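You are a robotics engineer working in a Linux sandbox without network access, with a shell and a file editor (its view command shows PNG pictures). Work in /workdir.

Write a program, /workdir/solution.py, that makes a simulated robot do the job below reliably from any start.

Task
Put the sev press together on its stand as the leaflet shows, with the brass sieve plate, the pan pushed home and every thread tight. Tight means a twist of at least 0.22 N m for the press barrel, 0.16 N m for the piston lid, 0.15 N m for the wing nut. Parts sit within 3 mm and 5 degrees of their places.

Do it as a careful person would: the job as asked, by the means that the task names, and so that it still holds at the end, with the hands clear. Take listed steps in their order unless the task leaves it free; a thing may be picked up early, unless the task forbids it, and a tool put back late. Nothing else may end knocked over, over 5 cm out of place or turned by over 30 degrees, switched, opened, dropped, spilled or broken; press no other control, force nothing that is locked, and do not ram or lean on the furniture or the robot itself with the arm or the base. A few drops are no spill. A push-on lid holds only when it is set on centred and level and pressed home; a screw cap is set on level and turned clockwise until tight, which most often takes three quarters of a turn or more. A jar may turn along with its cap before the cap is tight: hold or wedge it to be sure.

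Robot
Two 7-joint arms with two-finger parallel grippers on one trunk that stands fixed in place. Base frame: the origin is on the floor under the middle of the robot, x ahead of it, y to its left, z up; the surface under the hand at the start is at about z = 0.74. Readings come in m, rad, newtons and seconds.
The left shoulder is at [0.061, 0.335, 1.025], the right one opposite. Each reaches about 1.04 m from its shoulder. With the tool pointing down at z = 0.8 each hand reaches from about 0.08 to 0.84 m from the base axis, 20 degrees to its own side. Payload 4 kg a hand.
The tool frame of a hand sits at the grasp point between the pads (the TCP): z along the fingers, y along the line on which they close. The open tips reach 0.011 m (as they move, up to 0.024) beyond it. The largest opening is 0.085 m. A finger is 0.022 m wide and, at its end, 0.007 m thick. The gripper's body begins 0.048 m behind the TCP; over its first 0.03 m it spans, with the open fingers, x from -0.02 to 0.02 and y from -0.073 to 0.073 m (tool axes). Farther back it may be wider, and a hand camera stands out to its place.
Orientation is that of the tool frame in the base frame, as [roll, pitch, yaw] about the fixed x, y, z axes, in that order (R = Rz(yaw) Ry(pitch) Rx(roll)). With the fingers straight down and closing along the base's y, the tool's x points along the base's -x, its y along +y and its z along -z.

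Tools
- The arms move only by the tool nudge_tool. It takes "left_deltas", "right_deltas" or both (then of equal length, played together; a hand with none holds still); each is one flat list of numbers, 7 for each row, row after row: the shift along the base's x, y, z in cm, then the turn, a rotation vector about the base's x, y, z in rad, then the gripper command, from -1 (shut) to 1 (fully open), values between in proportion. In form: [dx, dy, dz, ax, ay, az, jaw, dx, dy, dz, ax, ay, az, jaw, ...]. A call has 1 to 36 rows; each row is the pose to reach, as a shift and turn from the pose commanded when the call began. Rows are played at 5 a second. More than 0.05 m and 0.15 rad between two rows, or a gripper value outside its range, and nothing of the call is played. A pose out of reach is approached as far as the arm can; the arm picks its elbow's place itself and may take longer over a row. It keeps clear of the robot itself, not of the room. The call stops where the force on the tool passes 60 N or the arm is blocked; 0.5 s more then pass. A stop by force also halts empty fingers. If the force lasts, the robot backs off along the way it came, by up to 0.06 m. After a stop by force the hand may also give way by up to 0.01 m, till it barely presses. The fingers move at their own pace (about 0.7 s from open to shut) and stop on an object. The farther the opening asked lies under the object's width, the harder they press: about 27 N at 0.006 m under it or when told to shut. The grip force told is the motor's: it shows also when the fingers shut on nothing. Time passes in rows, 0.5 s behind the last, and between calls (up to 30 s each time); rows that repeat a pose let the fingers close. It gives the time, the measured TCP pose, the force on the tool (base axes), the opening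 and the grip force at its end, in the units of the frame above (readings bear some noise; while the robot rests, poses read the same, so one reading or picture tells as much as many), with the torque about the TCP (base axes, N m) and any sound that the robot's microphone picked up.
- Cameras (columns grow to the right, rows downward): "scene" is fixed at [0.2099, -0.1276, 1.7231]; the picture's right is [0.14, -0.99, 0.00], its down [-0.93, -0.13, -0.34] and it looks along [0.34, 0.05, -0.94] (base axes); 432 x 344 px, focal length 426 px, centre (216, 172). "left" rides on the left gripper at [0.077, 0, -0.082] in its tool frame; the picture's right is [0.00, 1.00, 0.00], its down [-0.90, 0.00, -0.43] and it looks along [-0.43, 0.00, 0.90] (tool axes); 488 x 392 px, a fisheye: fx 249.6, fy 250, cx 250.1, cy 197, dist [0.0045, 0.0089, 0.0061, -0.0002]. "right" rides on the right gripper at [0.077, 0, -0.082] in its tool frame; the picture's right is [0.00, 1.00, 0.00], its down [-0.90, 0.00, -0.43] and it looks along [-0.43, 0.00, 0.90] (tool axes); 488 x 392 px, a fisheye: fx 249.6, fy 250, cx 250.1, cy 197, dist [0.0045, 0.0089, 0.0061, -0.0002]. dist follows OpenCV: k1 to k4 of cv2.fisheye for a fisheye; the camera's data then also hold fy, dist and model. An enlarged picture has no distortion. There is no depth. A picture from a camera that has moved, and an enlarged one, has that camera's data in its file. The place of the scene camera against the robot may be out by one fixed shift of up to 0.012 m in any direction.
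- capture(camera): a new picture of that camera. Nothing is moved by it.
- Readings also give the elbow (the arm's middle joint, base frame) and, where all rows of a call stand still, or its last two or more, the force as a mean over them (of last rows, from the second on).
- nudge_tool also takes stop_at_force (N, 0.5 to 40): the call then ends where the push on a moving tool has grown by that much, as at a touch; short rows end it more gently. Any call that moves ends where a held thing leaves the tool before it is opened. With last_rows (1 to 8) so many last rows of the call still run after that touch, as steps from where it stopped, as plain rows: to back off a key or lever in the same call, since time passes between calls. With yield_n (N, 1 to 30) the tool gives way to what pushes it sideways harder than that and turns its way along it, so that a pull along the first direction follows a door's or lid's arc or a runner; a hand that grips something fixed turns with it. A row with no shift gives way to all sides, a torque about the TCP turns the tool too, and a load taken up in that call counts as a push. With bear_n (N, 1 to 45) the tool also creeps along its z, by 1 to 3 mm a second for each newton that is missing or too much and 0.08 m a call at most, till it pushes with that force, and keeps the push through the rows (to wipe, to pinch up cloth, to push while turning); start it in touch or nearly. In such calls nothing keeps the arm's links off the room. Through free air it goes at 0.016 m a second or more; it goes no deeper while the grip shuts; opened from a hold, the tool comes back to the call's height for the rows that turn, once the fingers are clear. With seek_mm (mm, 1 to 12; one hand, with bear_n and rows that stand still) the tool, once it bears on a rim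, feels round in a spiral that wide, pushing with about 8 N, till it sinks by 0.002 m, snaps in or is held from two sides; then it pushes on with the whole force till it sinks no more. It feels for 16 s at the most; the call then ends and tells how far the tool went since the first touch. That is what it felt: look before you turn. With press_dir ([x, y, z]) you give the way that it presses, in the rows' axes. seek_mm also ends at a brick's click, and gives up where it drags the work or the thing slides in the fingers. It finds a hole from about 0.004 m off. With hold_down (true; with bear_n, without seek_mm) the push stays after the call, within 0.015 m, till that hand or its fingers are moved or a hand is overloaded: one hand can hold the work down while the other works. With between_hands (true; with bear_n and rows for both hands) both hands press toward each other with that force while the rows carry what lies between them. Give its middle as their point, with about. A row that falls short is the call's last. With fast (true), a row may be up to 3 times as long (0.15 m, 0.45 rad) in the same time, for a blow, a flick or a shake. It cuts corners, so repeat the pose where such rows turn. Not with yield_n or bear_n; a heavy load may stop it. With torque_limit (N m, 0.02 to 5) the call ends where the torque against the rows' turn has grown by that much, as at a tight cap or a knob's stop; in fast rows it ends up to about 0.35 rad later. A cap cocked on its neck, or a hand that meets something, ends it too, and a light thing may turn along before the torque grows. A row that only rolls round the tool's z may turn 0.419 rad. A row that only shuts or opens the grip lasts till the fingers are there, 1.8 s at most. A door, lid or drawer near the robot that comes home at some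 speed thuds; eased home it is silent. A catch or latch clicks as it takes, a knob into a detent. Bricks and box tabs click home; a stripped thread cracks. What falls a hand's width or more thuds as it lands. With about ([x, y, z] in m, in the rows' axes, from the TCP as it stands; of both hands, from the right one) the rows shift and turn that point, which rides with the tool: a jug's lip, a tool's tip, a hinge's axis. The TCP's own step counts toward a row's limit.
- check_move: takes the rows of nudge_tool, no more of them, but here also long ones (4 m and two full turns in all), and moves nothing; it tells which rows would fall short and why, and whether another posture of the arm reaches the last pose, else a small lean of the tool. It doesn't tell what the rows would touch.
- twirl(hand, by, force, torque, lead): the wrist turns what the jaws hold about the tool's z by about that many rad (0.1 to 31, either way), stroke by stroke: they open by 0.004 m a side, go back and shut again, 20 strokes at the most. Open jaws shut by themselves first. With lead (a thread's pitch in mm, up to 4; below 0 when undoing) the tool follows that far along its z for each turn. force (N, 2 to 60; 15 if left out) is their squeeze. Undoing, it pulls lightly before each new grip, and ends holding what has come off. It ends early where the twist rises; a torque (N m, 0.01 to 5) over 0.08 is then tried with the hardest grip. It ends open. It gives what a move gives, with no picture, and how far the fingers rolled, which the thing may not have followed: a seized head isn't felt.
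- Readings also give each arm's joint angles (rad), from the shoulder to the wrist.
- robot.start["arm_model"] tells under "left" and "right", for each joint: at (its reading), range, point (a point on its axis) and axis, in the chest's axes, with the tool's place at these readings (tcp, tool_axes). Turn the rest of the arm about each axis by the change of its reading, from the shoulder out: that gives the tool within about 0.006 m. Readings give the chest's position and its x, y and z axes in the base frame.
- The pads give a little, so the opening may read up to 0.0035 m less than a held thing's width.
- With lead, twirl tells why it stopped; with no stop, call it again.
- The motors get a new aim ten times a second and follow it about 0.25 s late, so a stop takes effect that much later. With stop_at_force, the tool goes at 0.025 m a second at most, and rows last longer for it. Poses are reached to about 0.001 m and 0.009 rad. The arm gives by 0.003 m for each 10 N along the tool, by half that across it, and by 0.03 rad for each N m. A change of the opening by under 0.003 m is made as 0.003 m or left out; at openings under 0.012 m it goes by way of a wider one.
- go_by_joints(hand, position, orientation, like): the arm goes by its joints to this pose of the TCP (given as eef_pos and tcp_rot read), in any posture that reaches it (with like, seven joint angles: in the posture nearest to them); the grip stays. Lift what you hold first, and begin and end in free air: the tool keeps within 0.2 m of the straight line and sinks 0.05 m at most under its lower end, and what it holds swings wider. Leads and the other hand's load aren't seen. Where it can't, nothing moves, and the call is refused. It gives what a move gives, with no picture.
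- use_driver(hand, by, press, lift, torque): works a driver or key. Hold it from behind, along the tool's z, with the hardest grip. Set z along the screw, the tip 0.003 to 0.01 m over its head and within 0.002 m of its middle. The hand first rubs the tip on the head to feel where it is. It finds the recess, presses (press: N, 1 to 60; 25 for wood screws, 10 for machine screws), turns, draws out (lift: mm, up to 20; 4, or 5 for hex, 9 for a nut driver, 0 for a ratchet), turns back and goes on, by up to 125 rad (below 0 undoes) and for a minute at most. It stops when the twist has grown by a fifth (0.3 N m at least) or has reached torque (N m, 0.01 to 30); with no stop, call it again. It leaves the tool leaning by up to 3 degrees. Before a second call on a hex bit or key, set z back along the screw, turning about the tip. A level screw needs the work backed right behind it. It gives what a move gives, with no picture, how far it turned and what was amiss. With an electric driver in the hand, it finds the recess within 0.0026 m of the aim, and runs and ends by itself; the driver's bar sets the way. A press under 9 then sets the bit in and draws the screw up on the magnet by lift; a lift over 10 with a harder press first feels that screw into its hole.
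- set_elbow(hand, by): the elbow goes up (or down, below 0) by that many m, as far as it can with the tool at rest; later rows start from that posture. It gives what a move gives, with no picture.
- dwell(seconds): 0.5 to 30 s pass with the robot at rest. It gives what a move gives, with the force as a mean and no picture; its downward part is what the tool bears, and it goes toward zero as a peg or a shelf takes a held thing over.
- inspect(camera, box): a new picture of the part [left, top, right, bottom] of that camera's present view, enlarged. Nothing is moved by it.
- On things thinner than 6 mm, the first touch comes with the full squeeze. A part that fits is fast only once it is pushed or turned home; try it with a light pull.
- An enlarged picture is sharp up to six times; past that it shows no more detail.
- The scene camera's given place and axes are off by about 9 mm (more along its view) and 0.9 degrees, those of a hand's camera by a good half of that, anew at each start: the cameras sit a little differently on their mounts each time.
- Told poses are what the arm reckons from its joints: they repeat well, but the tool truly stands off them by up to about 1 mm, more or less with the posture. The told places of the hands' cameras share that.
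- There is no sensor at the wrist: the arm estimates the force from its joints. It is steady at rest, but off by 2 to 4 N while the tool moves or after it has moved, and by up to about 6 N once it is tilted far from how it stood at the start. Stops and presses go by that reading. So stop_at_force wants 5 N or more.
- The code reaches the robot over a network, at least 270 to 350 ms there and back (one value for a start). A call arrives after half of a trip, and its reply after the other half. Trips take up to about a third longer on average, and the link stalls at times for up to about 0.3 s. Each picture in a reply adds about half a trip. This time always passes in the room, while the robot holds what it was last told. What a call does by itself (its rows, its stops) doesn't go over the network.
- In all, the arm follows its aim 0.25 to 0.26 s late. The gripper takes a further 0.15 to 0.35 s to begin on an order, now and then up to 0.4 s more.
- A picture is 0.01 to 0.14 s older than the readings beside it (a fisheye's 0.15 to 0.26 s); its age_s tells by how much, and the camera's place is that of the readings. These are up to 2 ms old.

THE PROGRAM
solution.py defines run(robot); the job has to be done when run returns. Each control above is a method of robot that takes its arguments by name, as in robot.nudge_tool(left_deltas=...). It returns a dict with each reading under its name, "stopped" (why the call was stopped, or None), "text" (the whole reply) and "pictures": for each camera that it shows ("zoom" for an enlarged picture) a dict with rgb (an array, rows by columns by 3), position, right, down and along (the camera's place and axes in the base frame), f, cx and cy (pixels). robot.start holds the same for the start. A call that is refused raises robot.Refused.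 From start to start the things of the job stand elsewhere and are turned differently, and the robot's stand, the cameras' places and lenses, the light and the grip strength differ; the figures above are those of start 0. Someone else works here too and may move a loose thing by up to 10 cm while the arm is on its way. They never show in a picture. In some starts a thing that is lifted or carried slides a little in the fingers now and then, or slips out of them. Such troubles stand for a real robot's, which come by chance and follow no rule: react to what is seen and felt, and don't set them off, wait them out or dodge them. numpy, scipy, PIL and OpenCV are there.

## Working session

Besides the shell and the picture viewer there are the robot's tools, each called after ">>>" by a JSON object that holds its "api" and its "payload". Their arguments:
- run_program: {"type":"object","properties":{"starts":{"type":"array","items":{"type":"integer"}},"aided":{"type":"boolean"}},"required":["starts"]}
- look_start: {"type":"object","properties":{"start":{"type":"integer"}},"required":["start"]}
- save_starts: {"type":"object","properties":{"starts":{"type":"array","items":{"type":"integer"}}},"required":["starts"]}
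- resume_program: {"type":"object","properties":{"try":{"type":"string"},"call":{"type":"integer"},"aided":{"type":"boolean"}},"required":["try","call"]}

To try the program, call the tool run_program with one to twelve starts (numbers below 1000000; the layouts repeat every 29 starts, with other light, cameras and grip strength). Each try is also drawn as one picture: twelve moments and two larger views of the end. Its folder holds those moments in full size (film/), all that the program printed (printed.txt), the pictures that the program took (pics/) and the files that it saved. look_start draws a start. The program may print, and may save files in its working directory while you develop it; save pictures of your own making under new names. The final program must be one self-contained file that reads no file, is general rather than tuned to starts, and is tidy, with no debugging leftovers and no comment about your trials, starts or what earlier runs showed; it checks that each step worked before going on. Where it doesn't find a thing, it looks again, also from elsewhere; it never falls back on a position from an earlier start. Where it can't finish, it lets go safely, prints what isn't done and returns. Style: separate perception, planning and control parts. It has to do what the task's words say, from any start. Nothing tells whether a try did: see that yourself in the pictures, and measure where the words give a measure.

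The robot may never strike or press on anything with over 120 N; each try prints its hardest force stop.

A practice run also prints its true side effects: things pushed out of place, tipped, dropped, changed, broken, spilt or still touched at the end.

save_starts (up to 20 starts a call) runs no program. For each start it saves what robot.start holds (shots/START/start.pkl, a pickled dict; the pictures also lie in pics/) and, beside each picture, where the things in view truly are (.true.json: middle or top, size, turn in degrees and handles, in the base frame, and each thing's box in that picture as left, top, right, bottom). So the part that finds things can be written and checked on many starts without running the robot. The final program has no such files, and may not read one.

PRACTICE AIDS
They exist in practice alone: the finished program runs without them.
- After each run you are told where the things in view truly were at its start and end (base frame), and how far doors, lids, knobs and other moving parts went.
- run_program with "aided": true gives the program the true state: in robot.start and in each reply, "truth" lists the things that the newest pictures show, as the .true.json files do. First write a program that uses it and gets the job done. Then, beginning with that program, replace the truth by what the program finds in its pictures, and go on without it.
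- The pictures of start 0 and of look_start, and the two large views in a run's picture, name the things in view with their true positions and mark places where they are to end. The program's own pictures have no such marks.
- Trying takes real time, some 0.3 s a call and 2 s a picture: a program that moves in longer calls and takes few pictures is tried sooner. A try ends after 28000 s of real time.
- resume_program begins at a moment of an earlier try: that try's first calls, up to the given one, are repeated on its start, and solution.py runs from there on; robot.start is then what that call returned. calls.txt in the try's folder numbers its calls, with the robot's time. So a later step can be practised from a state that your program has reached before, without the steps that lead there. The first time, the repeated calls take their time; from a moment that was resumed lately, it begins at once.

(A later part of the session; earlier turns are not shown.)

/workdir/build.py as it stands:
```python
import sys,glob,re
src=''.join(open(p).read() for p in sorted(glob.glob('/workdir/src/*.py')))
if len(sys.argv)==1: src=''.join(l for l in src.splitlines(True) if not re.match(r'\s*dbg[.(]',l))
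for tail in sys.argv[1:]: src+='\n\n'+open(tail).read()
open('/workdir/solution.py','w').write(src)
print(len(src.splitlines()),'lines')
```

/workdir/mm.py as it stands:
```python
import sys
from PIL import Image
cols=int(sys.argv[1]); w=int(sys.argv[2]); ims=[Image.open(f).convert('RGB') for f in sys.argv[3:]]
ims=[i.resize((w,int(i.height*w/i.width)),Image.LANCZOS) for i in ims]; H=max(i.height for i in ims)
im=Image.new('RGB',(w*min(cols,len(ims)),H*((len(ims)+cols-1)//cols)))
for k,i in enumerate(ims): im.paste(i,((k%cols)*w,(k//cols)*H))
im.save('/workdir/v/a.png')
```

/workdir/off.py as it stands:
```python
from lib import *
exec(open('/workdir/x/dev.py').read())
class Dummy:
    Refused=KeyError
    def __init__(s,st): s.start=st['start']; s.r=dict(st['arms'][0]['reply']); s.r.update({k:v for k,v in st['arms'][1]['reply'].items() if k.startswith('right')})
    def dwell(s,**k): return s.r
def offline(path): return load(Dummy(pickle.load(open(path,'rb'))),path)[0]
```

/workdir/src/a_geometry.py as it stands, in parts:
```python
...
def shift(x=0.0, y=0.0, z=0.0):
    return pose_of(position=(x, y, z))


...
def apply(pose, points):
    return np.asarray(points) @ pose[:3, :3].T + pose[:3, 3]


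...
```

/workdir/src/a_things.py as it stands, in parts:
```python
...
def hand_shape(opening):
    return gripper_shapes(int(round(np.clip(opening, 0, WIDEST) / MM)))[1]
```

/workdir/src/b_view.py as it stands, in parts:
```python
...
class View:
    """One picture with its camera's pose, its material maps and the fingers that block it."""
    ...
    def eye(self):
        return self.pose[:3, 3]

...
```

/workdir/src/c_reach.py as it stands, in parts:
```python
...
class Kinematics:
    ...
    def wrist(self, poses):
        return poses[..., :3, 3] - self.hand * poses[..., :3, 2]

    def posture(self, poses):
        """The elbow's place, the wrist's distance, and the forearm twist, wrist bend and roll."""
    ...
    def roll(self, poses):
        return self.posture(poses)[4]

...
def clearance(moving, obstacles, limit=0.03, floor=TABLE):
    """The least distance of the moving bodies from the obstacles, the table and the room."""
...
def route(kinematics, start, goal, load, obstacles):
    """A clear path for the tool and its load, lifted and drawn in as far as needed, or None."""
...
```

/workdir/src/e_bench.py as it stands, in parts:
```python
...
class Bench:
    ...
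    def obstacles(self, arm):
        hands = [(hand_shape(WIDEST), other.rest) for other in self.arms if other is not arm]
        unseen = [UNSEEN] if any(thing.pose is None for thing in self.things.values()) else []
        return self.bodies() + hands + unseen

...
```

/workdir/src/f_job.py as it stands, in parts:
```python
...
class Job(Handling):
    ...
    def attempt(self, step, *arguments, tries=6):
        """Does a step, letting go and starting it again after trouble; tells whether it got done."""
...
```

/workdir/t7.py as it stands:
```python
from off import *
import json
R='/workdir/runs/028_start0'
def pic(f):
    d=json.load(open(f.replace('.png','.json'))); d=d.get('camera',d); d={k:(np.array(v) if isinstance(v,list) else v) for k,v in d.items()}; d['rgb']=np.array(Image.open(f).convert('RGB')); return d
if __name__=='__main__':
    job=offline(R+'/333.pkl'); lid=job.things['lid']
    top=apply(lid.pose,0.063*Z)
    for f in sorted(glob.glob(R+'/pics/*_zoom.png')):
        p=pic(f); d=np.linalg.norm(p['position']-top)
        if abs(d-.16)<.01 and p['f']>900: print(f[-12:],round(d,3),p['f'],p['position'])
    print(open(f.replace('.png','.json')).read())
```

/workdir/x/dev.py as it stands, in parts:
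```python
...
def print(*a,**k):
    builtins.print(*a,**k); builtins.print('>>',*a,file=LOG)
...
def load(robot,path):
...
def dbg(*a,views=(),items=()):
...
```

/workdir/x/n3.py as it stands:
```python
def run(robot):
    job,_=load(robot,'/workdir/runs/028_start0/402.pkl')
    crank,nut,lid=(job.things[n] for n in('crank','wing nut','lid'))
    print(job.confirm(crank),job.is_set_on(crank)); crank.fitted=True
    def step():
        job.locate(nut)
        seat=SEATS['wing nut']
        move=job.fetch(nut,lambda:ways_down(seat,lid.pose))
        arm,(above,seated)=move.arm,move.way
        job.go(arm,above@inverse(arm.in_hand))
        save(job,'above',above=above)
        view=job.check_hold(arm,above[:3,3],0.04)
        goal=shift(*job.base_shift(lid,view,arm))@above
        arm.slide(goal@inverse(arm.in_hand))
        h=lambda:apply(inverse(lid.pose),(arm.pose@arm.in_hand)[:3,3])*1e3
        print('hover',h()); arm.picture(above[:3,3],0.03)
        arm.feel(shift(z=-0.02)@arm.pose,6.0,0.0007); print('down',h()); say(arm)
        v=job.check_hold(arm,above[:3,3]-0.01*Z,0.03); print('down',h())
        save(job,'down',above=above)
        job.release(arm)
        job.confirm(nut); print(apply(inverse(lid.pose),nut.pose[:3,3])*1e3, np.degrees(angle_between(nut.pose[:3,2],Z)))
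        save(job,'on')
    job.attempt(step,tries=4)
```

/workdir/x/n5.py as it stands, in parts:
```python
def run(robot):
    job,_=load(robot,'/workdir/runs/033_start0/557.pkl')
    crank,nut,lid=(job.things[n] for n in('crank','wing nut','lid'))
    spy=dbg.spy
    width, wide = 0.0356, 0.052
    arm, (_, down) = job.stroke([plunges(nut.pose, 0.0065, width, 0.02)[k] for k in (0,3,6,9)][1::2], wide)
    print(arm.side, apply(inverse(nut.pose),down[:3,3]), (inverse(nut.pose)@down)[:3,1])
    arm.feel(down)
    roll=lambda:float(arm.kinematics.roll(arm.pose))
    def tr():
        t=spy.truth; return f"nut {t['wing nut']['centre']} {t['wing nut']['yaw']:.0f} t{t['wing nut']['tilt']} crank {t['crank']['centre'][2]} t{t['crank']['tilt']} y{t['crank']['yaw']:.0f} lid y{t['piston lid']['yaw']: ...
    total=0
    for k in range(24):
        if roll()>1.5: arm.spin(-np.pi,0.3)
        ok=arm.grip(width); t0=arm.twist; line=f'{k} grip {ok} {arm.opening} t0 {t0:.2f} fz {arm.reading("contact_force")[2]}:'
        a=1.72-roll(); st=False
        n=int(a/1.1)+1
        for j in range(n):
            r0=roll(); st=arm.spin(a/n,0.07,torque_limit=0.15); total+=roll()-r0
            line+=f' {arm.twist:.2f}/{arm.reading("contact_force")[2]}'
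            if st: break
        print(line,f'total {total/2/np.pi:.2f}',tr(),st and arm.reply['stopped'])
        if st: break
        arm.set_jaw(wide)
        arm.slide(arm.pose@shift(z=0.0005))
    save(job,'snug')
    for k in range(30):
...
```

>>> {"api": "resume_program", "payload": {"try": "033_start0", "call": 557, "aided": true}}

```text
start 0: the program ran to its end; ended at 1723 s after 56 calls; force stops 2, the hardest at 85 N; side effects: none; picture: runs/034_start0/film.png
truly, at the start (base frame, m): press stand middle [0.583, -0.035, 0.777], turned -85.0 degrees; catch pan middle [0.666, 0.234, 0.771], turned -95.0 degrees; lugged cup middle [0.514, 0.175, 0.762], turned -169.0 degrees; brass sieve plate middle [0.603, 0.124, 0.759], turned -95.0 degrees; crank middle [0.507, -0.415, 0.759], turned -22.0 degrees; press barrel middle [0.593, -0.174, 0.775], turned 136.0 degrees; piston lid middle [0.672, -0.327, 0.779], turned -161.0 degrees; wing nut middle [0.605, -0.317, 0.757], turned -98.0 degrees; barrel board middle [0.602, -0.274, 0.748], turned -87.0 degrees; cup and plate board middle [0.619, 0.183, 0.749], turned -95.0 degrees; steel slot plate middle [0.678, 0.118, 0.759], turned -95.0 degrees
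truly, at the end (base frame, m): press stand middle [0.583, -0.035, 0.777], turned -85.0 degrees; catch pan middle [0.6, -0.034, 0.769], turned -85.0 degrees; lugged cup middle [0.61, -0.032, 0.808], turned -85.0 degrees; crank middle [0.639, -0.019, 0.939], turned 22.0 degrees; press barrel middle [0.61, -0.032, 0.844], turned 174.0 degrees; piston lid middle [0.61, -0.032, 0.904], turned -157.0 degrees; wing nut middle [0.385, 0.05, 0.747], turned -74.0 degrees; steel slot plate middle [0.678, 0.118, 0.759], turned -95.0 degrees; cup and plate board middle [0.619, 0.183, 0.749], turned -95.0 degrees; press leaflet middle [0.873, -0.041, 0.873], turned -92.0 degrees; barrel board middle [0.602, -0.274, 0.748], turned -87.0 degrees
ut [0.385, 0.05, 0.747] -74 t90 crank 0.939 t5 y22 lid y-157 [] None
0.576 tw -0.23 open 0.0292 F [ 0.5  0.1 -0.6] nut [0.385, 0.05, 0.747] -74 t90 crank 0.939 t5 y22 lid y-157 [] None
0.616 tw -0.08 open 0.0292 F [-0.3  0.  -0.5] nut [0.385, 0.05, 0.747] -74 t90 crank 0.939 t5 y22 lid y-157 [] None
0.653 tw -0.18 open 0.0292 F [ 0.2 -0.1 -0.5] nut [0.385, 0.05, 0.747] -74 t90 crank 0.939 t5 y22 lid y-157 [] None
0.694 tw -0.12 open 0.0292 F [ 0.   0.  -0.6] nut [0.385, 0.05, 0.747] -74 t90 crank 0.939 t5 y22 lid y-157 [] None
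0.733 tw -0.09 open 0.0292 F [-0.3  0.1  0. ] nut [0.385, 0.05, 0.747] -74 t90 crank 0.939 t5 y22 lid y-157 [] None
0.781 tw -0.14 open 0.0292 F [ 0.2  0.1 -0.1] nut [0.385, 0.05, 0.747] -74 t90 crank 0.939 t5 y22 lid y-157 [] None
0.820 tw -0.20 open 0.0292 F [0.1 0.7 0.1] nut [0.385, 0.05, 0.747] -74 t90 crank 0.939 t5 y22 lid y-157 [] None
0.855 tw -0.12 open 0.0292 F [ 0.4  1.5 -0.2] nut [0.385, 0.05, 0.747] -74 t90 crank 0.939 t5 y22 lid y-157 [] None
0.896 tw -0.03 open 0.0292 F [ 0.2  0.8 -0.7] nut [0.385, 0.05, 0.747] -74 t90 crank 0.939 t5 y22 lid y-157 [] None
0.935 tw -0.06 open 0.0292 F [ 0.3  0.4 -1.1] nut [0.385, 0.05, 0.747] -74 t90 crank 0.939 t5 y22 lid y-157 [] None
0.975 tw -0.11 open 0.0292 F [ 0.4  0.9 -0.7] nut [0.385, 0.05, 0.747] -74 t90 crank 0.939 t5 y22 lid y-157 [] None
1.012 tw -0.07 open 0.0292 F [ 0.4  0.9 -0.3] nut [0.385, 0.05, 0.747] -74 t90 crank 0.939 t5 y22 lid y-157 [] None
1.052 tw -0.14 open 0.0292 F [ 0.1  0.8 -0.3] nut [0.385, 0.05, 0.747] -74 t90 crank 0.939 t5 y22 lid y-157 [] None
1.094 tw -0.04 open 0.0292 F [0.3 0.3 0.7] nut [0.385, 0.05, 0.747] -74 t90 crank 0.939 t5 y22 lid y-157 [] None
1.136 tw -0.09 open 0.0292 F [-0.6  0.   0. ] nut [0.385, 0.05, 0.747] -74 t90 crank 0.939 t5 y22 lid y-157 [] None
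1.175 tw -0.09 open 0.0292 F [-0.5 -0.6 -0.3] nut [0.385, 0.05, 0.747] -74 t90 crank 0.939 t5 y22 lid y-157 [] None
1.212 tw -0.08 open 0.0292 F [-0.5  0.  -0.3] nut [0.385, 0.05, 0.747] -74 t90 crank 0.939 t5 y22 lid y-157 [] None
1.254 tw -0.07 open 0.0292 F [-0.1  0.6 -0.3] nut [0.385, 0.05, 0.747] -74 t90 crank 0.939 t5 y22 lid y-157 [] None
1.297 tw -0.11 open 0.0292 F [ 0.1  0.1 -0.8] nut [0.385, 0.05, 0.747] -74 t90 crank 0.939 t5 y22 lid y-157 [] None
1.338 tw -0.15 open 0.0292 F [ 0.  -0.1 -0.5] nut [0.385, 0.05, 0.747] -74 t90 crank 0.939 t5 y22 lid y-157 [] None
(array([-0.0002, -0.0009,  0.0066]), 0.000608111621428998) (array([ 0.    , -0.0006,  0.002 ]), 0.09773288100742861)
```

```bash
cd /workdir && head -12 runs/034_start0/log.txt | cut -c1-330; head -20 runs/034_start0/calls.txt | tail -3; sed -n '555,575p' runs/034_start0/calls.txt
```

```text
>> right [0.     0.     0.0295] [-1.  0. -0.]
>> 0 grip False 0.0292 t0 -0.10 fz 0.5: -0.15/-0.1 -0.17/-0.7 total 0.28 nut [0.385, 0.05, 0.747] -74 t90 crank 0.939 t5 y22 lid y-157 False
>> 1 grip False 0.0292 t0 -0.19 fz 0.3: -0.17/0.4 -0.10/-0.1 total 0.53 nut [0.385, 0.05, 0.747] -74 t90 crank 0.939 t5 y22 lid y-157 stopped in row 8 (right hand): the torque grew by the amount asked; the commanded pose is now the measured one
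575 == snug cpu 1 rss 92 clock 1677.7
>> 0.178 tw -0.09 open 0.0292 F [0.3 0.2 0.7] nut [0.385, 0.05, 0.747] -74 t90 crank 0.939 t5 y22 lid y-157 [] None
>> 0.216 tw -0.17 open 0.0292 F [0.7 0.3 0.2] nut [0.385, 0.05, 0.747] -74 t90 crank 0.939 t5 y22 lid y-157 [] None
>> 0.255 tw -0.13 open 0.0292 F [0.2 0.7 0.2] nut [0.385, 0.05, 0.747] -74 t90 crank 0.939 t5 y22 lid y-157 [] None
>> 0.292 tw -0.11 open 0.0292 F [0.7 1.1 0.2] nut [0.385, 0.05, 0.747] -74 t90 crank 0.939 t5 y22 lid y-157 [] None
>> 0.339 tw -0.08 open 0.0292 F [ 0.4  0.3 -0.1] nut [0.385, 0.05, 0.747] -74 t90 crank 0.939 t5 y22 lid y-157 [] None
>> 0.375 tw -0.15 open 0.0292 F [-0.3  0.6 -0.3] nut [0.385, 0.05, 0.747] -74 t90 crank 0.939 t5 y22 lid y-157 [] None
>> 0.414 tw -0.05 open 0.0292 F [-0.2  0.4 -0.7] nut [0.385, 0.05, 0.747] -74 t90 crank 0.939 t5 y22 lid y-157 [] None
>> 0.456 tw -0.09 open 0.0292 F [-0.4  1.2 -1.1] nut [0.385, 0.05, 0.747] -74 t90 crank 0.939 t5 y22 lid y-157 [] None
18 52.9 s nudge_tool
19 54.8 s set_elbow
20 55.1 s inspect
555 1635.3 s inspect
556 1637.7 s nudge_tool
557 1638.0 s inspect
558 1639.7 s dwell
559 1640.8 s nudge_tool
560 1642.5 s nudge_tool
561 1643.9 s set_elbow
562 1647.0 s nudge_tool
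563 1648.7 s nudge_tool
564 1652.0 s nudge_tool
565 1653.1 s nudge_tool
566 1656.3 s nudge_tool
567 1657.4 s nudge_tool
568 1658.9 s nudge_tool
569 1660.0 s nudge_tool
570 1662.3 s set_elbow
571 1666.1 s nudge_tool
572 1667.8 s nudge_tool
573 1672.2 s nudge_tool
574 1674.2 s nudge_tool
575 1677.7 s nudge_tool
```

```bash
cd /workdir && cat runs/034_start0/printed.txt | head -5 | cut -c1-300; cat x/dev.py | grep -n "def load" -A10 | head -14; python - <<'E'
import pickle
st=pickle.load(open('runs/033_start0/557.pkl','rb'))
print(st['n'],st['things']['wing nut'],st['things']['lid'][0][:3,3],st['active'])
print(st['arms'][1]['reply']['text'][:900])
E
tail -3 runs/033_start0/calls.txt
```

```text
right [0.     0.     0.0295] [-1.  0. -0.]
0 grip False 0.0292 t0 -0.10 fz 0.5: -0.15/-0.1 -0.17/-0.7 total 0.28 nut [0.385, 0.05, 0.747] -74 t90 crank 0.939 t5 y22 lid y-157 False
1 grip False 0.0292 t0 -0.19 fz 0.3: -0.17/0.4 -0.10/-0.1 total 0.53 nut [0.385, 0.05, 0.747] -74 t90 crank 0.939 t5 y22 lid y-157 stopped in row 8 (right hand): the torque grew by the amount asked; the commanded pose is now the measured one
0.178 tw -0.09 open 0.0292 F [0.3 0.2 0.7] nut [0.385, 0.05, 0.747] -74 t90 crank 0.939 t5 y22 lid y-157 [] None
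0.216 tw -0.17 open 0.0292 F [0.7 0.3 0.2] nut [0.385, 0.05, 0.747] -74 t90 crank 0.939 t5 y22 lid y-157 [] None
32:def load(robot,path):
33-    st=pickle.load(open(path,'rb')); spy=Spy(robot); spy.start=spy.first=st['start']; spy.n=st['n']; job=spy.job=Job(spy)
34-    for k,(p,f) in st['things'].items(): job.things[k].pose,job.things[k].fitted=p,f
35-    for a,d in zip(job.arms,st['arms']):
36-        vars(a.camera).update(d['cam']); a.jaw=d['jaw']; a.held=d['held'] and job.things[d['held']]; a.in_hand=d['in_hand']; a.reply=d['reply']; a.grasp=d.get('grasp') and Grasp(**d['grasp'])
37-    job.active=job.arms[st['active']]
38-    r=spy.dwell(seconds=.5)
39-    for a in job.arms: a.reply=r
40-    return job,st['extra']
41-def fresh(robot):
42-    spy=Spy(robot); spy.first=robot.start; spy.job=Job(spy); return spy.job
557 (array([[-5.18444969e-01, -8.55120307e-01,  3.71847820e-04,
         6.09800454e-01],
       [ 8.55111693e-01, -5.18454689e-01,  2.35613356e-04,
        -3.18885892e-02],
       [-8.55030801e-06,  4.40159951e-04,  1.00001360e+00,
         9.39456379e-01],
       [ 0.00000000e+00,  0.00000000e+00,  0.00000000e+00,
         1.00000000e+00]]), False) [ 0.60985469 -0.03279271  0.86380788] 1
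clock: 1662.8
left_eef_pos: [0.4197, 0.3799, 1.0599]
left_tcp_rot: [-3.14, -0.002, -0.004]
left_contact_force: [-0.1, 2.0, 1.4]
left_ft_torque: [-0.47, -0.06, 0.07]
left_opening: 0.0277
left_grasp_force: 0.1
left_joint angles: [0.253, 0.134, 0.457, 1.681, -0.059, 1.339, 0.218]
left_elbow: [0.1189, 0.321, 1.4409]
right_eef_pos: [0.6414, -0.1023, 1.0643]
right_tcp_rot: [-3.133, -0.002, 0.264]
right_contact_force: [0.6, 1.1, 0.1]
right_ft_torque: [-0.09, 0.05, 0.02]
right_opening: 0.0526
right_grasp_force: 0.1
right_joint angles: [0.466, 0.859, 0.419, 0.494, -0.333, 1.819, -0.005]
right_elbow: [0.3488, -0.1911, 1.298]
right joints allow a turn about the tool's z of: [3.142, -3.142]
chest position: [-0.0, -0.0, 1.0246]
chest axes: [[1.0, 0.0, 0.0], [0.0, 1.0, 0.0], [0.0, 0.0, 1.0]]
555 1660.4 s inspect
556 1662.8 s nudge_tool
557 1663.2 s inspect
```

View /workdir/runs/034_start0/film.png

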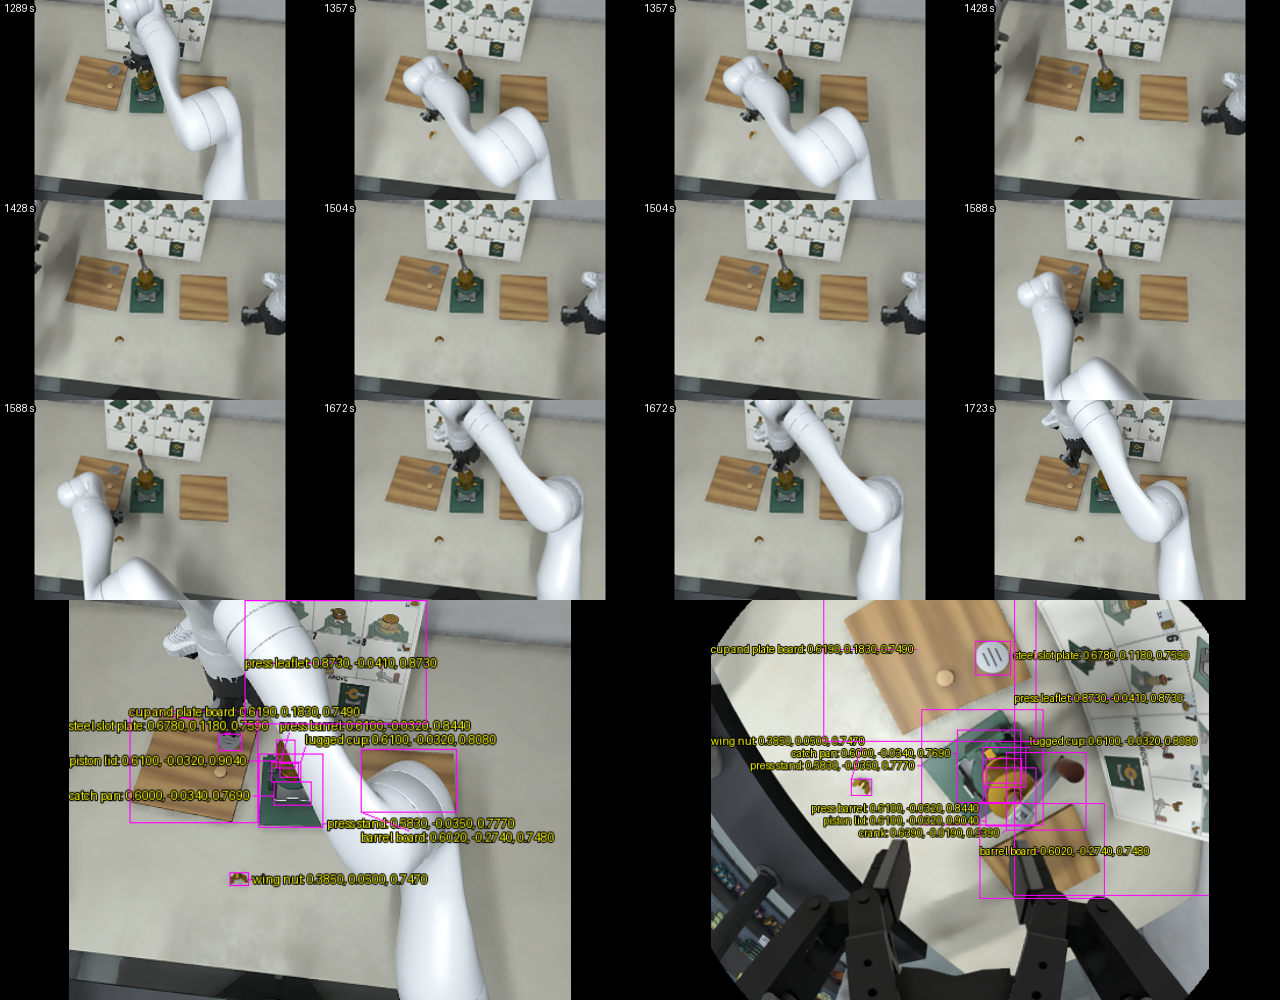

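```bash
cd /workdir && python - <<'E'
a=open('x/n3.py').read(); b=open('x/n5.py').read()
b=b[b.index('    spy=dbg.spy'):].replace('torque_limit=0.15','torque_limit=0.25')
a=a.replace("    job.attempt(step,tries=4)\n","    if not job.attempt(step,tries=6): return\n")
open('x/n6.py','w').write(a+b)
E
python build.py x/dev.py x/n6.py
```

```text
2309 lines
```

>>> {"api": "resume_program", "payload": {"try": "028_start0", "call": 402, "aided": true}}

```text
start 0: the program ran to its end; ended at 2096 s after 369 calls; force stops 0; side effects: none; picture: runs/035_start0/film.png
truly, at the start (base frame, m): press stand middle [0.583, -0.035, 0.777], turned -85.0 degrees; catch pan middle [0.666, 0.234, 0.771], turned -95.0 degrees; lugged cup middle [0.514, 0.175, 0.762], turned -169.0 degrees; brass sieve plate middle [0.603, 0.124, 0.759], turned -95.0 degrees; crank middle [0.507, -0.415, 0.759], turned -22.0 degrees; press barrel middle [0.593, -0.174, 0.775], turned 136.0 degrees; piston lid middle [0.672, -0.327, 0.779], turned -161.0 degrees; wing nut middle [0.605, -0.317, 0.757], turned -98.0 degrees; barrel board middle [0.602, -0.274, 0.748], turned -87.0 degrees; cup and plate board middle [0.619, 0.183, 0.749], turned -95.0 degrees; steel slot plate middle [0.678, 0.118, 0.759], turned -95.0 degrees
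truly, at the end (base frame, m): press stand middle [0.583, -0.035, 0.777], turned -85.0 degrees; catch pan middle [0.6, -0.034, 0.769], turned -85.0 degrees; lugged cup middle [0.61, -0.033, 0.812], turned -86.0 degrees; crank middle [0.679, -0.023, 0.927], turned 25.0 degrees; press barrel middle [0.621, -0.033, 0.846], turned 174.0 degrees; piston lid middle [0.64, -0.035, 0.903], turned -155.0 degrees; wing nut middle [0.386, 0.146, 0.75], turned 172.0 degrees; steel slot plate middle [0.678, 0.118, 0.759], turned -95.0 degrees; cup and plate board middle [0.619, 0.183, 0.749], turned -95.0 degrees; press leaflet middle [0.873, -0.041, 0.873], turned -92.0 degrees; barrel board middle [0.602, -0.274, 0.748], turned -87.0 degrees
 172 t180 crank 0.927 t23 y25 lid y-155 [] None
2.142 tw -0.12 open 0.0526 F [ 0.1  0.3 -0.9] nut [0.386, 0.146, 0.75] 172 t180 crank 0.927 t23 y25 lid y-155 [] None
2.185 tw -0.25 open 0.0526 F [ 0.4 -0.3 -1. ] nut [0.386, 0.146, 0.75] 172 t180 crank 0.927 t23 y25 lid y-155 [] None
2.229 tw -0.10 open 0.0526 F [ 0.7 -0.3 -0.6] nut [0.386, 0.146, 0.75] 172 t180 crank 0.927 t23 y25 lid y-155 [] None
2.270 tw -0.11 open 0.0526 F [0.8 0.  0. ] nut [0.386, 0.146, 0.75] 172 t180 crank 0.927 t23 y25 lid y-155 [] None
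2.305 tw -0.19 open 0.0526 F [0.4 0.6 0.2] nut [0.386, 0.146, 0.75] 172 t180 crank 0.927 t23 y25 lid y-155 [] None
2.347 tw -0.22 open 0.0526 F [ 0.  -0.3  0. ] nut [0.386, 0.146, 0.75] 172 t180 crank 0.927 t23 y25 lid y-155 [] None
2.390 tw -0.17 open 0.0526 F [-0.7  0.6 -0.8] nut [0.386, 0.146, 0.75] 172 t180 crank 0.927 t23 y25 lid y-155 [] None
2.430 tw -0.10 open 0.0526 F [-0.2  0.8 -0.2] nut [0.386, 0.146, 0.75] 172 t180 crank 0.927 t23 y25 lid y-155 [] None
2.465 tw -0.15 open 0.0526 F [-0.2  0.7  0.2] nut [0.386, 0.146, 0.75] 172 t180 crank 0.927 t23 y25 lid y-155 [] None
2.508 tw -0.11 open 0.0526 F [0.3 0.9 0. ] nut [0.386, 0.146, 0.75] 172 t180 crank 0.927 t23 y25 lid y-155 [] None
2.543 tw -0.09 open 0.0526 F [0.7 0.9 0.5] nut [0.386, 0.146, 0.75] 172 t180 crank 0.927 t23 y25 lid y-155 [] None
2.588 tw -0.18 open 0.0526 F [ 1.   0.5 -0.2] nut [0.386, 0.146, 0.75] 172 t180 crank 0.927 t23 y25 lid y-155 [] None
2.631 tw -0.17 open 0.0526 F [0.7 1.4 0.3] nut [0.386, 0.146, 0.75] 172 t180 crank 0.927 t23 y25 lid y-155 [] None
2.675 tw -0.14 open 0.0526 F [ 1.1  1.9 -0.3] nut [0.386, 0.146, 0.75] 172 t180 crank 0.927 t23 y25 lid y-155 [] None
2.705 tw -0.17 open 0.0526 F [ 0.3  2.1 -0.4] nut [0.386, 0.146, 0.75] 172 t180 crank 0.927 t23 y25 lid y-155 [] None
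2.751 tw -0.13 open 0.0526 F [ 0.4  1.9 -0.1] nut [0.386, 0.146, 0.75] 172 t180 crank 0.927 t23 y25 lid y-155 [] None
2.794 tw 0.05 open 0.0526 F [0.3 1.8 0.5] nut [0.386, 0.146, 0.75] 172 t180 crank 0.927 t23 y25 lid y-155 [] None
2.829 tw -0.25 open 0.0526 F [0.1 0.3 1. ] nut [0.386, 0.146, 0.75] 172 t180 crank 0.927 t23 y25 lid y-155 [] None
2.871 tw -0.11 open 0.0526 F [0.6 1.1 0. ] nut [0.386, 0.146, 0.75] 172 t180 crank 0.927 t23 y25 lid y-155 [] None
2.910 tw -0.15 open 0.0526 F [ 0.   0.8 -0.2] nut [0.386, 0.146, 0.75] 172 t180 crank 0.927 t23 y25 lid y-155 [] None
(array([-0.0008, -0.0007,  0.0095]), 0.018353086728608806) (array([ 0.0001, -0.0007,  0.0016]), 0.09596340916542684)
```

```bash
cd /workdir; grep -v '^>>.* tw ' runs/035_start0/log.txt | cut -c1-220
```

```text
407 examine crank 0.44 at[639 -19 940] tilt6 yaw23 err[0 0 1] T5,22 d[ 0.7  2.7 -2.3] 6.9deg
>> True True
411 examine wing nut 0.58 at[ 605 -315  757] tilt90 yaw-98 err[0 0 0] T90,-98 d[-0.   0.2 -0.3] 0.7deg
411 plan wing nut 2 right c2.8 lean 2>2 w35 o57
417 hover wing nut 1.30 at[ 606 -315  758] tilt90 yaw-98 err[1 0 1] T90,-98 d[ 0.5 -0.6 -0.1] 0.1deg
421 floor [-0.2  0.8  2.5]
422 grip 35.3mm 35.4mm [-0.2  0.7  2.1]
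426 in hand wing nut 1.23 at[401  80 772] tilt90 yaw-39 err[ 0 -1 -1] T89,-39 d[ 0.6  0.  -0.6] 1.0deg
427 set down [-0.8 -0.4  0. ]
433 examine wing nut 0.55 at[400  80 748] tilt90 yaw-37 err[0 0 1] T90,-38 d[ 0.5 -0.1 -0. ] 0.6deg
433 plan wing nut 1 left c2.1 lean 2>64 w35 o57
442 hover wing nut 1.31 at[399  80 748] tilt90 yaw143 err[-1  0  1] T90,-38 d[-0.5  0.3 -0.1] 0.3deg
446 floor [0.1 0.  1.5]
447 grip 35.3mm 35.4mm [1.1 2.  4.3]
452 in hand wing nut 1.31 at[ 399 -241  776] tilt26 yaw165 err[-1 -1  0] T26,-16 d[-0.1 -0.2 -0.8] 0.5deg
453 set down [ 0.7 -0.7  2.3]
455 MOVED crank [ 9.  0. -2.] yaw 23.00 23.00 tilt 5 9
455 MOVED piston lid [6. 1. 0.] yaw -157.00 -157.00 tilt 0 4
461 examine wing nut 0.39 at[ 401 -240  751] tilt0 yaw169 err[1 0 1] T0,-11 d[-2.3 -3.3  0.2] 3.1deg
461 plan wing nut 0 left c0.4 lean 15>15 w36 o58
467 hover wing nut 0.90 at[ 400 -240  750] tilt0 yaw-11 err[0 0 0] T0,-11 d[-0.2 -0.  -0. ] 0.1deg
469 grip 35.6mm 35.6mm [0.  2.8 3.2]
472 == above cpu 22 rss 261 clock 1456.6
473 in hand wing nut 1.14 at[609 -32 960] tilt0 yaw61 err[-1  1 -1] T0,61 d[-0.7  0.5 -0.8] 0.6deg
473 base lid 0.0mm at[610 -32 904] tilt0 yaw-164 err[-6 -1  0] T4,-157 d[-0.1  1.   0. ] 0.0deg
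>> hover [-0.8648 -0.9066 86.7488]
>> down [-0.6533 -0.7594 78.78  ]
>>  pos [607.1 -30.3 970.6] F [1.2 2.6 2. ] T [-0.49  0.21 -0.06] open 0.0356 | stopped in row 20 (left hand): the force on the tool changed by as much as was asked; the commanded pose now lies on the row's line, as far 
477 in hand wing nut 1.29 at[611 -32 953] tilt1 yaw62 err[ 0  1 -1] T2,61 d[-0.   0.  -0.3] 0.9deg
>> down [-0.7813 -0.6956 78.4836]
477 == down cpu 23 rss 261 clock 1463.9
478 MOVED wing nut [-0.18  0.17 -0.19] yaw 61.00 -60.00 tilt 2 43
479 MOVED wing nut [-42.   9. -10.] yaw -60.00 172.00 tilt 43 180
481 examine wing nut 62.6mm at[614 -30 951] tilt0 yaw63 err[ 228 -176  201] T180,172 d[ 3.4  2.3 -1.8] 1.6deg
>> [-0.7813 -0.6956 78.4836] 1.0222524223418343
481 == on cpu 23 rss 261 clock 1470.1
>> right [ 0.     -0.      0.0295] [-1. -0. -0.]
>> 0 grip False 0.0288 t0 -0.18 fz 0.3: -0.12/0.7 total 0.11 nut [0.386, 0.146, 0.75] 172 t180 crank 0.937 t10 y23 lid y-157 False
>> 1 grip False 0.0288 t0 -0.11 fz 0.5: -0.12/0.4 -0.11/0.2 -0.01/0.0 total 0.61 nut [0.386, 0.146, 0.75] 172 t180 crank 0.937 t10 y23 lid y-157 False
>> 2 grip False 0.0288 t0 -0.10 fz 0.2: -0.05/-0.1 -0.19/-0.3 -0.12/0.8 total 1.12 nut [0.386, 0.146, 0.75] 172 t180 crank 0.937 t10 y23 lid y-157 False
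>> 3 grip False 0.0288 t0 -0.19 fz -0.1: -0.18/-0.5 -0.25/-0.1 -0.22/0.3 total 1.61 nut [0.386, 0.146, 0.75] 172 t180 crank 0.937 t10 y23 lid y-157 False
>> 4 grip False 0.0288 t0 -0.11 fz 0.3: -0.12/0.8 -0.11/-0.4 -0.13/-0.2 total 2.11 nut [0.386, 0.146, 0.75] 172 t180 crank 0.937 t10 y23 lid y-157 False
>> 5 grip False 0.0288 t0 -0.14 fz -0.1: -0.15/-0.7 -0.20/0.3 -0.17/0.1 total 2.62 nut [0.386, 0.146, 0.75] 172 t180 crank 0.937 t10 y23 lid y-157 False
>> 6 grip False 0.0288 t0 -0.07 fz 0.3: -0.04/0.6 -0.27/-0.3 -0.08/-0.4 total 3.12 nut [0.386, 0.146, 0.75] 172 t180 crank 0.937 t10 y23 lid y-157 False
>> 7 grip False 0.0288 t0 0.01 fz -0.3: -0.17/-0.2 -0.06/-0.4 -0.15/-0.3 total 3.61 nut [0.386, 0.146, 0.75] 172 t180 crank 0.937 t10 y23 lid y-157 False
>> 8 grip False 0.0288 t0 -0.10 fz -0.5: -0.22/0.1 -0.09/-0.2 -0.15/0.8 total 4.12 nut [0.386, 0.146, 0.75] 172 t180 crank 0.937 t10 y23 lid y-157 False
>> 9 grip False 0.0288 t0 -0.22 fz -0.2: -0.23/0.0 -0.18/0.4 -0.09/-0.4 total 4.61 nut [0.386, 0.146, 0.75] 172 t180 crank 0.937 t10 y23 lid y-157 False
>> 10 grip False 0.0288 t0 -0.22 fz 0.2: -0.20/-1.2 -0.12/0.1 -0.03/0.6 total 5.11 nut [0.386, 0.146, 0.75] 172 t180 crank 0.937 t10 y23 lid y-157 False
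>> 11 grip False 0.0288 t0 -0.11 fz -0.3: -0.18/0.8 -0.03/-0.1 -0.13/-0.2 total 5.61 nut [0.386, 0.146, 0.75] 172 t180 crank 0.937 t10 y23 lid y-157 False
>> 12 grip False 0.0288 t0 -0.25 fz -0.1: -0.14/-0.1 -0.12/0.1 -0.13/-0.2 total 6.11 nut [0.386, 0.146, 0.75] 172 t180 crank 0.937 t10 y23 lid y-157 False
>> 13 grip False 0.0288 t0 -0.09 fz -0.3: -0.17/-0.4 -0.27/-1.4 -0.22/-0.6 total 6.61 nut [0.386, 0.146, 0.75] 172 t180 crank 0.937 t10 y23 lid y-157 False
>> 14 grip False 0.0288 t0 -0.14 fz 0.0: -0.21/-0.4 -0.12/-0.3 -0.08/0.3 total 7.12 nut [0.386, 0.146, 0.75] 172 t180 crank 0.937 t10 y23 lid y-157 False
>> 15 grip False 0.0288 t0 -0.06 fz 0.2: -0.01/0.2 -0.15/0.4 -0.08/0.1 total 7.61 nut [0.386, 0.146, 0.75] 172 t180 crank 0.936 t10 y23 lid y-157 False
>> 16 grip False 0.0288 t0 -0.12 fz 0.8: -0.09/0.3 -0.08/-0.6 -0.07/0.3 total 8.12 nut [0.386, 0.146, 0.75] 172 t180 crank 0.937 t10 y23 lid y-157 False
>> 17 grip False 0.0288 t0 -0.27 fz -1.0: -0.17/0.6 -0.06/0.3 -0.15/0.2 total 8.61 nut [0.386, 0.146, 0.75] 172 t180 crank 0.936 t10 y23 lid y-157 False
>> 18 grip False 0.0288 t0 -0.23 fz 0.2: -0.11/-0.7 -0.06/0.2 -0.14/0.4 total 9.11 nut [0.386, 0.146, 0.75] 172 t180 crank 0.936 t10 y23 lid y-157 False
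>> 19 grip False 0.0288 t0 -0.19 fz 1.1: -0.10/0.1 -0.20/2.4 -0.09/0.4 total 9.62 nut [0.386, 0.146, 0.75] 172 t180 crank 0.936 t10 y23 lid y-157 False
>> 20 grip False 0.0292 t0 -0.21 fz 0.0: -0.07/0.0 -0.18/0.2 -0.10/0.2 total 10.12 nut [0.386, 0.146, 0.75] 172 t180 crank 0.936 t10 y23 lid y-157 False
>> 21 grip False 0.0292 t0 -0.15 fz 0.1: -0.08/0.1 -0.16/0.5 -0.10/4.1 total 10.62 nut [0.386, 0.146, 0.75] 172 t180 crank 0.936 t11 y23 lid y-157 False
720 MOVED crank [  9. -13.   2.] yaw 24.00 23.00 tilt 13 15
720 MOVED press barrel [ 4. -4.  3.] yaw 175.00 174.00 tilt 7 11
720 MOVED piston lid [  7. -10.   3.] yaw -157.00 -157.00 tilt 7 12
>> 22 grip False 0.0295 t0 -0.21 fz 2.6: -0.14/2.5 -0.06/-0.1 -0.20/0.4 total 11.12 nut [0.386, 0.146, 0.75] 172 t180 crank 0.936 t18 y23 lid y-157 False
722 MOVED crank [ 7.  2. -4.] yaw 23.00 23.00 tilt 18 22
722 MOVED piston lid [ 6.  2. -2.] yaw -157.00 -158.00 tilt 14 17
725 MOVED crank [ 2. 10. -4.] yaw 24.00 25.00 tilt 22 22
725 MOVED piston lid [ 3.  6. -2.] yaw -157.00 -156.00 tilt 17 19
726 MOVED crank [-7. -1.  6.] yaw 25.00 28.00 tilt 22 15
727 MOVED crank [ 6. -1. -5.] yaw 28.00 25.00 tilt 15 21
>> 23 grip False 0.0299 t0 -0.19 fz 4.1: -0.19/0.1 -0.05/-0.5 -0.07/0.1 total 11.61 nut [0.386, 0.146, 0.75] 172 t180 crank 0.927 t23 y25 lid y-155 False
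735 == snug cpu 24 rss 261 clock 2056.4
769 examine wing nut 0.10 at[609 -29 951] tilt0 yaw58 err[ 223 -175  201] T180,172 d[-1.7  2.7 -1.5] 3.3deg
771 examine crank 0.13 at[641 -20 934] tilt0 yaw20 err[-38   3   7] T23,25 d[ 2.  -0.3 -5.2] 6.4deg
>> (array([-0.0008, -0.0007,  0.0095]), 0.018353086728608806) (array([ 0.0001, -0.0007,  0.0016]), 0.09596340916542684)
```

```bash
cd /workdir && R=runs/035_start0; ls $R/film $R/pics | tr '\n' ' ' | cut -c1-1500; python - <<'E'
import pickle
st=pickle.load(open('runs/035_start0/472.pkl','rb'))
m=st['start']['arm_model']['left']
for k,v in m.items(): print(k,v)
E
python mm.py 3 520 $R/v452_inhand0.jpg $R/v473_base0.jpg $R/v477_inhand0.jpg start0/pics/000_scene.png $R/film/02_*.png $R/film/03_*.png
```

```text
runs/035_start0/film: 00_1289s.png 01_1359s.png 02_1435s.png 03_1512s.png 04_1592s.png 05_1676s.png 06_1676s.png 07_1768s.png 08_1862s.png 09_1961s.png 10_2065s.png 11_2096s.png  runs/035_start0/pics: 460_zoom.json 460_zoom.png 462_zoom.json 462_zoom.png 464_zoom.json 464_zoom.png 466_zoom.json 466_zoom.png 470_right.json 470_right.png 472_zoom.json 472_zoom.png 481_zoom.json 481_zoom.png 486_zoom.json 486_zoom.png 489_zoom.json 489_zoom.png 496_left.json 496_left.png 498_zoom.json 498_zoom.png 508_zoom.json 508_zoom.png 513_zoom.json 513_zoom.png 517_zoom.json 517_zoom.png 522_left.json 522_left.png 524_zoom.json 524_zoom.png 530_zoom.json 530_zoom.png 532_zoom.json 532_zoom.png 534_zoom.json 534_zoom.png 538_zoom.json 538_zoom.png 833_zoom.json 833_zoom.png 835_zoom.json 835_zoom.png 
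at [0.25395, 0.33964, -0.38868, 1.29242, 0.12776, 1.53292, 2.51554]
range [[-3.05433, 3.05433], [-2.19911, 2.19911], [-3.05433, 3.05433], [0.03491, 2.53073], [-3.05433, 3.05433], [-2.04204, 2.04204], [-3.05433, 3.05433]]
point [[0.06, 0.33, -0.1284], [0.0614, 0.3352, 0.0], [0.1308, 0.3238, 0.1984], [0.195, 0.301, 0.3975], [0.3599, 0.1736, 0.3905], [0.4456, 0.1114, 0.3866], [0.4456, 0.1114, 0.2191]]
axis [[0.0, 0.0, -1.0], [0.2512, 0.9679, 0.0], [0.3225, -0.0837, 0.9429], [0.5783, 0.806, -0.1263], [0.8092, -0.5864, -0.0374], [0.5869, 0.8097, 0.0011], [0.001, 0.0007, -1.0]]
slides [False, False, False, False, False, False, False]
tcp [0.4458, 0.1114, 0.0771]
tool_axes [[-1.0, 0.0012, -0.001], [0.0012, 1.0, 0.0007], [0.001, 0.0007, -1.0]]
```

View /workdir/v/a.png

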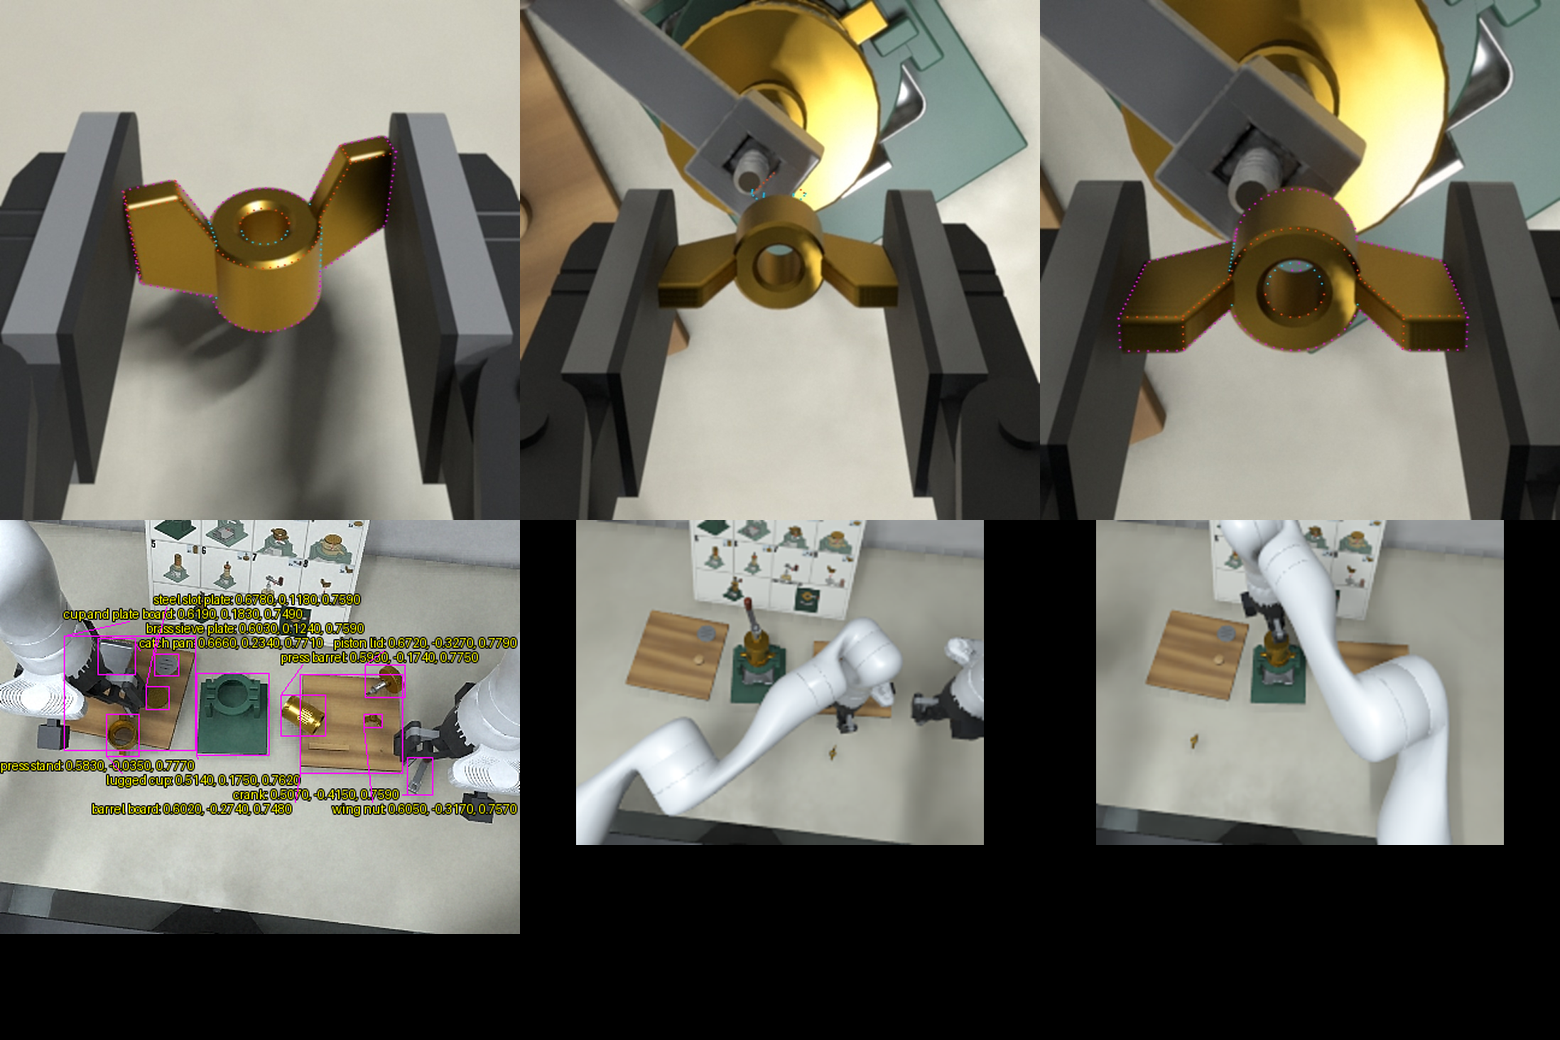

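```bash
cd /workdir && sed -n '446,457p' runs/035_start0/calls.txt; cat > t9.py <<'E'
from t7 import *
job=offline('/workdir/runs/035_start0/472.pkl')
crank,nut,lid=(job.things[n] for n in('crank','wing nut','lid'))
arm=job.arms[0]
P='/workdir/runs/035_start0/pics/'
a=View(pic(P+'498_zoom.png'),arm.camera).tool; b=View(pic(P+'508_zoom.png'),arm.camera).tool
print(a,b,arm.kinematics.roll(a),arm.kinematics.roll(b))
a=shift(z=-0.015)@a
arm.held=nut
path=route(arm.kinematics,a,b,[(hand_shape(.035),np.eye(4))],job.obstacles(arm))
pts=np.vstack([apply(t.pose,t.shape.probes) for t in (crank,lid)])
for p in path:
    w=arm.kinematics.wrist(p); e,span,tw,bend,roll=arm.kinematics.posture(p)
    print(p[:3,3].round(3),w.round(3),'d',np.linalg.norm(pts-w,axis=1).min().round(3),'hand',round(clearance([(hand_shape(.035),p)],[crank.body,lid.body],0.1,floor=0),3),np.round([tw,bend,roll],2))
E
python t9.py
```

```text
446 1390.2 s nudge_tool
447 1391.7 s nudge_tool
448 1393.8 s nudge_tool
449 1397.6 s nudge_tool
450 1399.7 s set_elbow
451 1403.2 s nudge_tool
452 1403.6 s inspect
453 1409.8 s nudge_tool
454 1411.4 s nudge_tool
455 1412.9 s nudge_tool
456 1417.6 s nudge_tool
457 1418.0 s inspect
[[-0.6034 -0.7972  0.0182  0.3961]
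 [-0.7974  0.603  -0.0234  0.0772]
 [ 0.0077 -0.0286 -0.9996  0.8098]
 [ 0.      0.      0.      1.    ]] [[-0.2147 -0.8534 -0.475   0.4059]
 [-0.3746  0.5211 -0.7669 -0.2302]
 [ 0.902   0.0133 -0.4315  0.7882]
 [ 0.      0.      0.      1.    ]] 1.5911710816063047 2.4065083491541994
[0.396 0.077 0.824] [0.39  0.084 1.134] d 0.308 hand 0.1 [-0.01  0.63  1.59]
[0.396 0.077 0.854] [0.39  0.084 1.163] d 0.327 hand 0.1 [-0.01  0.71  1.59]
[0.397 0.049 0.853] [0.408 0.083 1.161] d 0.314 hand 0.1 [-0.16  0.73  1.71]
[0.398 0.021 0.853] [0.426 0.081 1.156] d 0.299 hand 0.1 [-0.31  0.76  1.82]
[ 0.399 -0.007  0.853] [0.443 0.078 1.147] d 0.282 hand 0.093 [-0.45  0.8   1.93]
[ 0.4   -0.035  0.852] [0.46  0.075 1.135] d 0.263 hand 0.079 [-0.57  0.84  2.02]
[ 0.401 -0.063  0.852] [0.476 0.07  1.121] d 0.242 hand 0.073 [-0.69  0.88  2.09]
[ 0.401 -0.09   0.852] [0.492 0.064 1.104] d 0.219 hand 0.072 [-0.81  0.93  2.16]
[ 0.402 -0.118  0.851] [0.507 0.057 1.084] d 0.194 hand 0.066 [-0.91  0.99  2.21]
[ 0.403 -0.146  0.851] [0.52  0.048 1.062] d 0.166 hand 0.056 [-1.01  1.04  2.26]
[ 0.404 -0.174  0.851] [0.532 0.036 1.038] d 0.137 hand 0.045 [-1.1   1.11  2.29]
[ 0.405 -0.202  0.85 ] [0.543 0.023 1.011] d 0.106 hand 0.032 [-1.19  1.17  2.31]
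[ 0.406 -0.23   0.85 ] [0.553 0.007 0.984] d 0.074 hand 0.015 [-1.27  1.23  2.32]
[ 0.406 -0.23   0.829] [0.553 0.007 0.963] d 0.062 hand 0.011 [-1.28  1.22  2.35]
[ 0.406 -0.23   0.809] [0.553 0.007 0.942] d 0.056 hand 0.006 [-1.29  1.22  2.38]
[ 0.406 -0.23   0.788] [0.553 0.007 0.922] d 0.054 hand 0.001 [-1.3   1.21  2.41]
```

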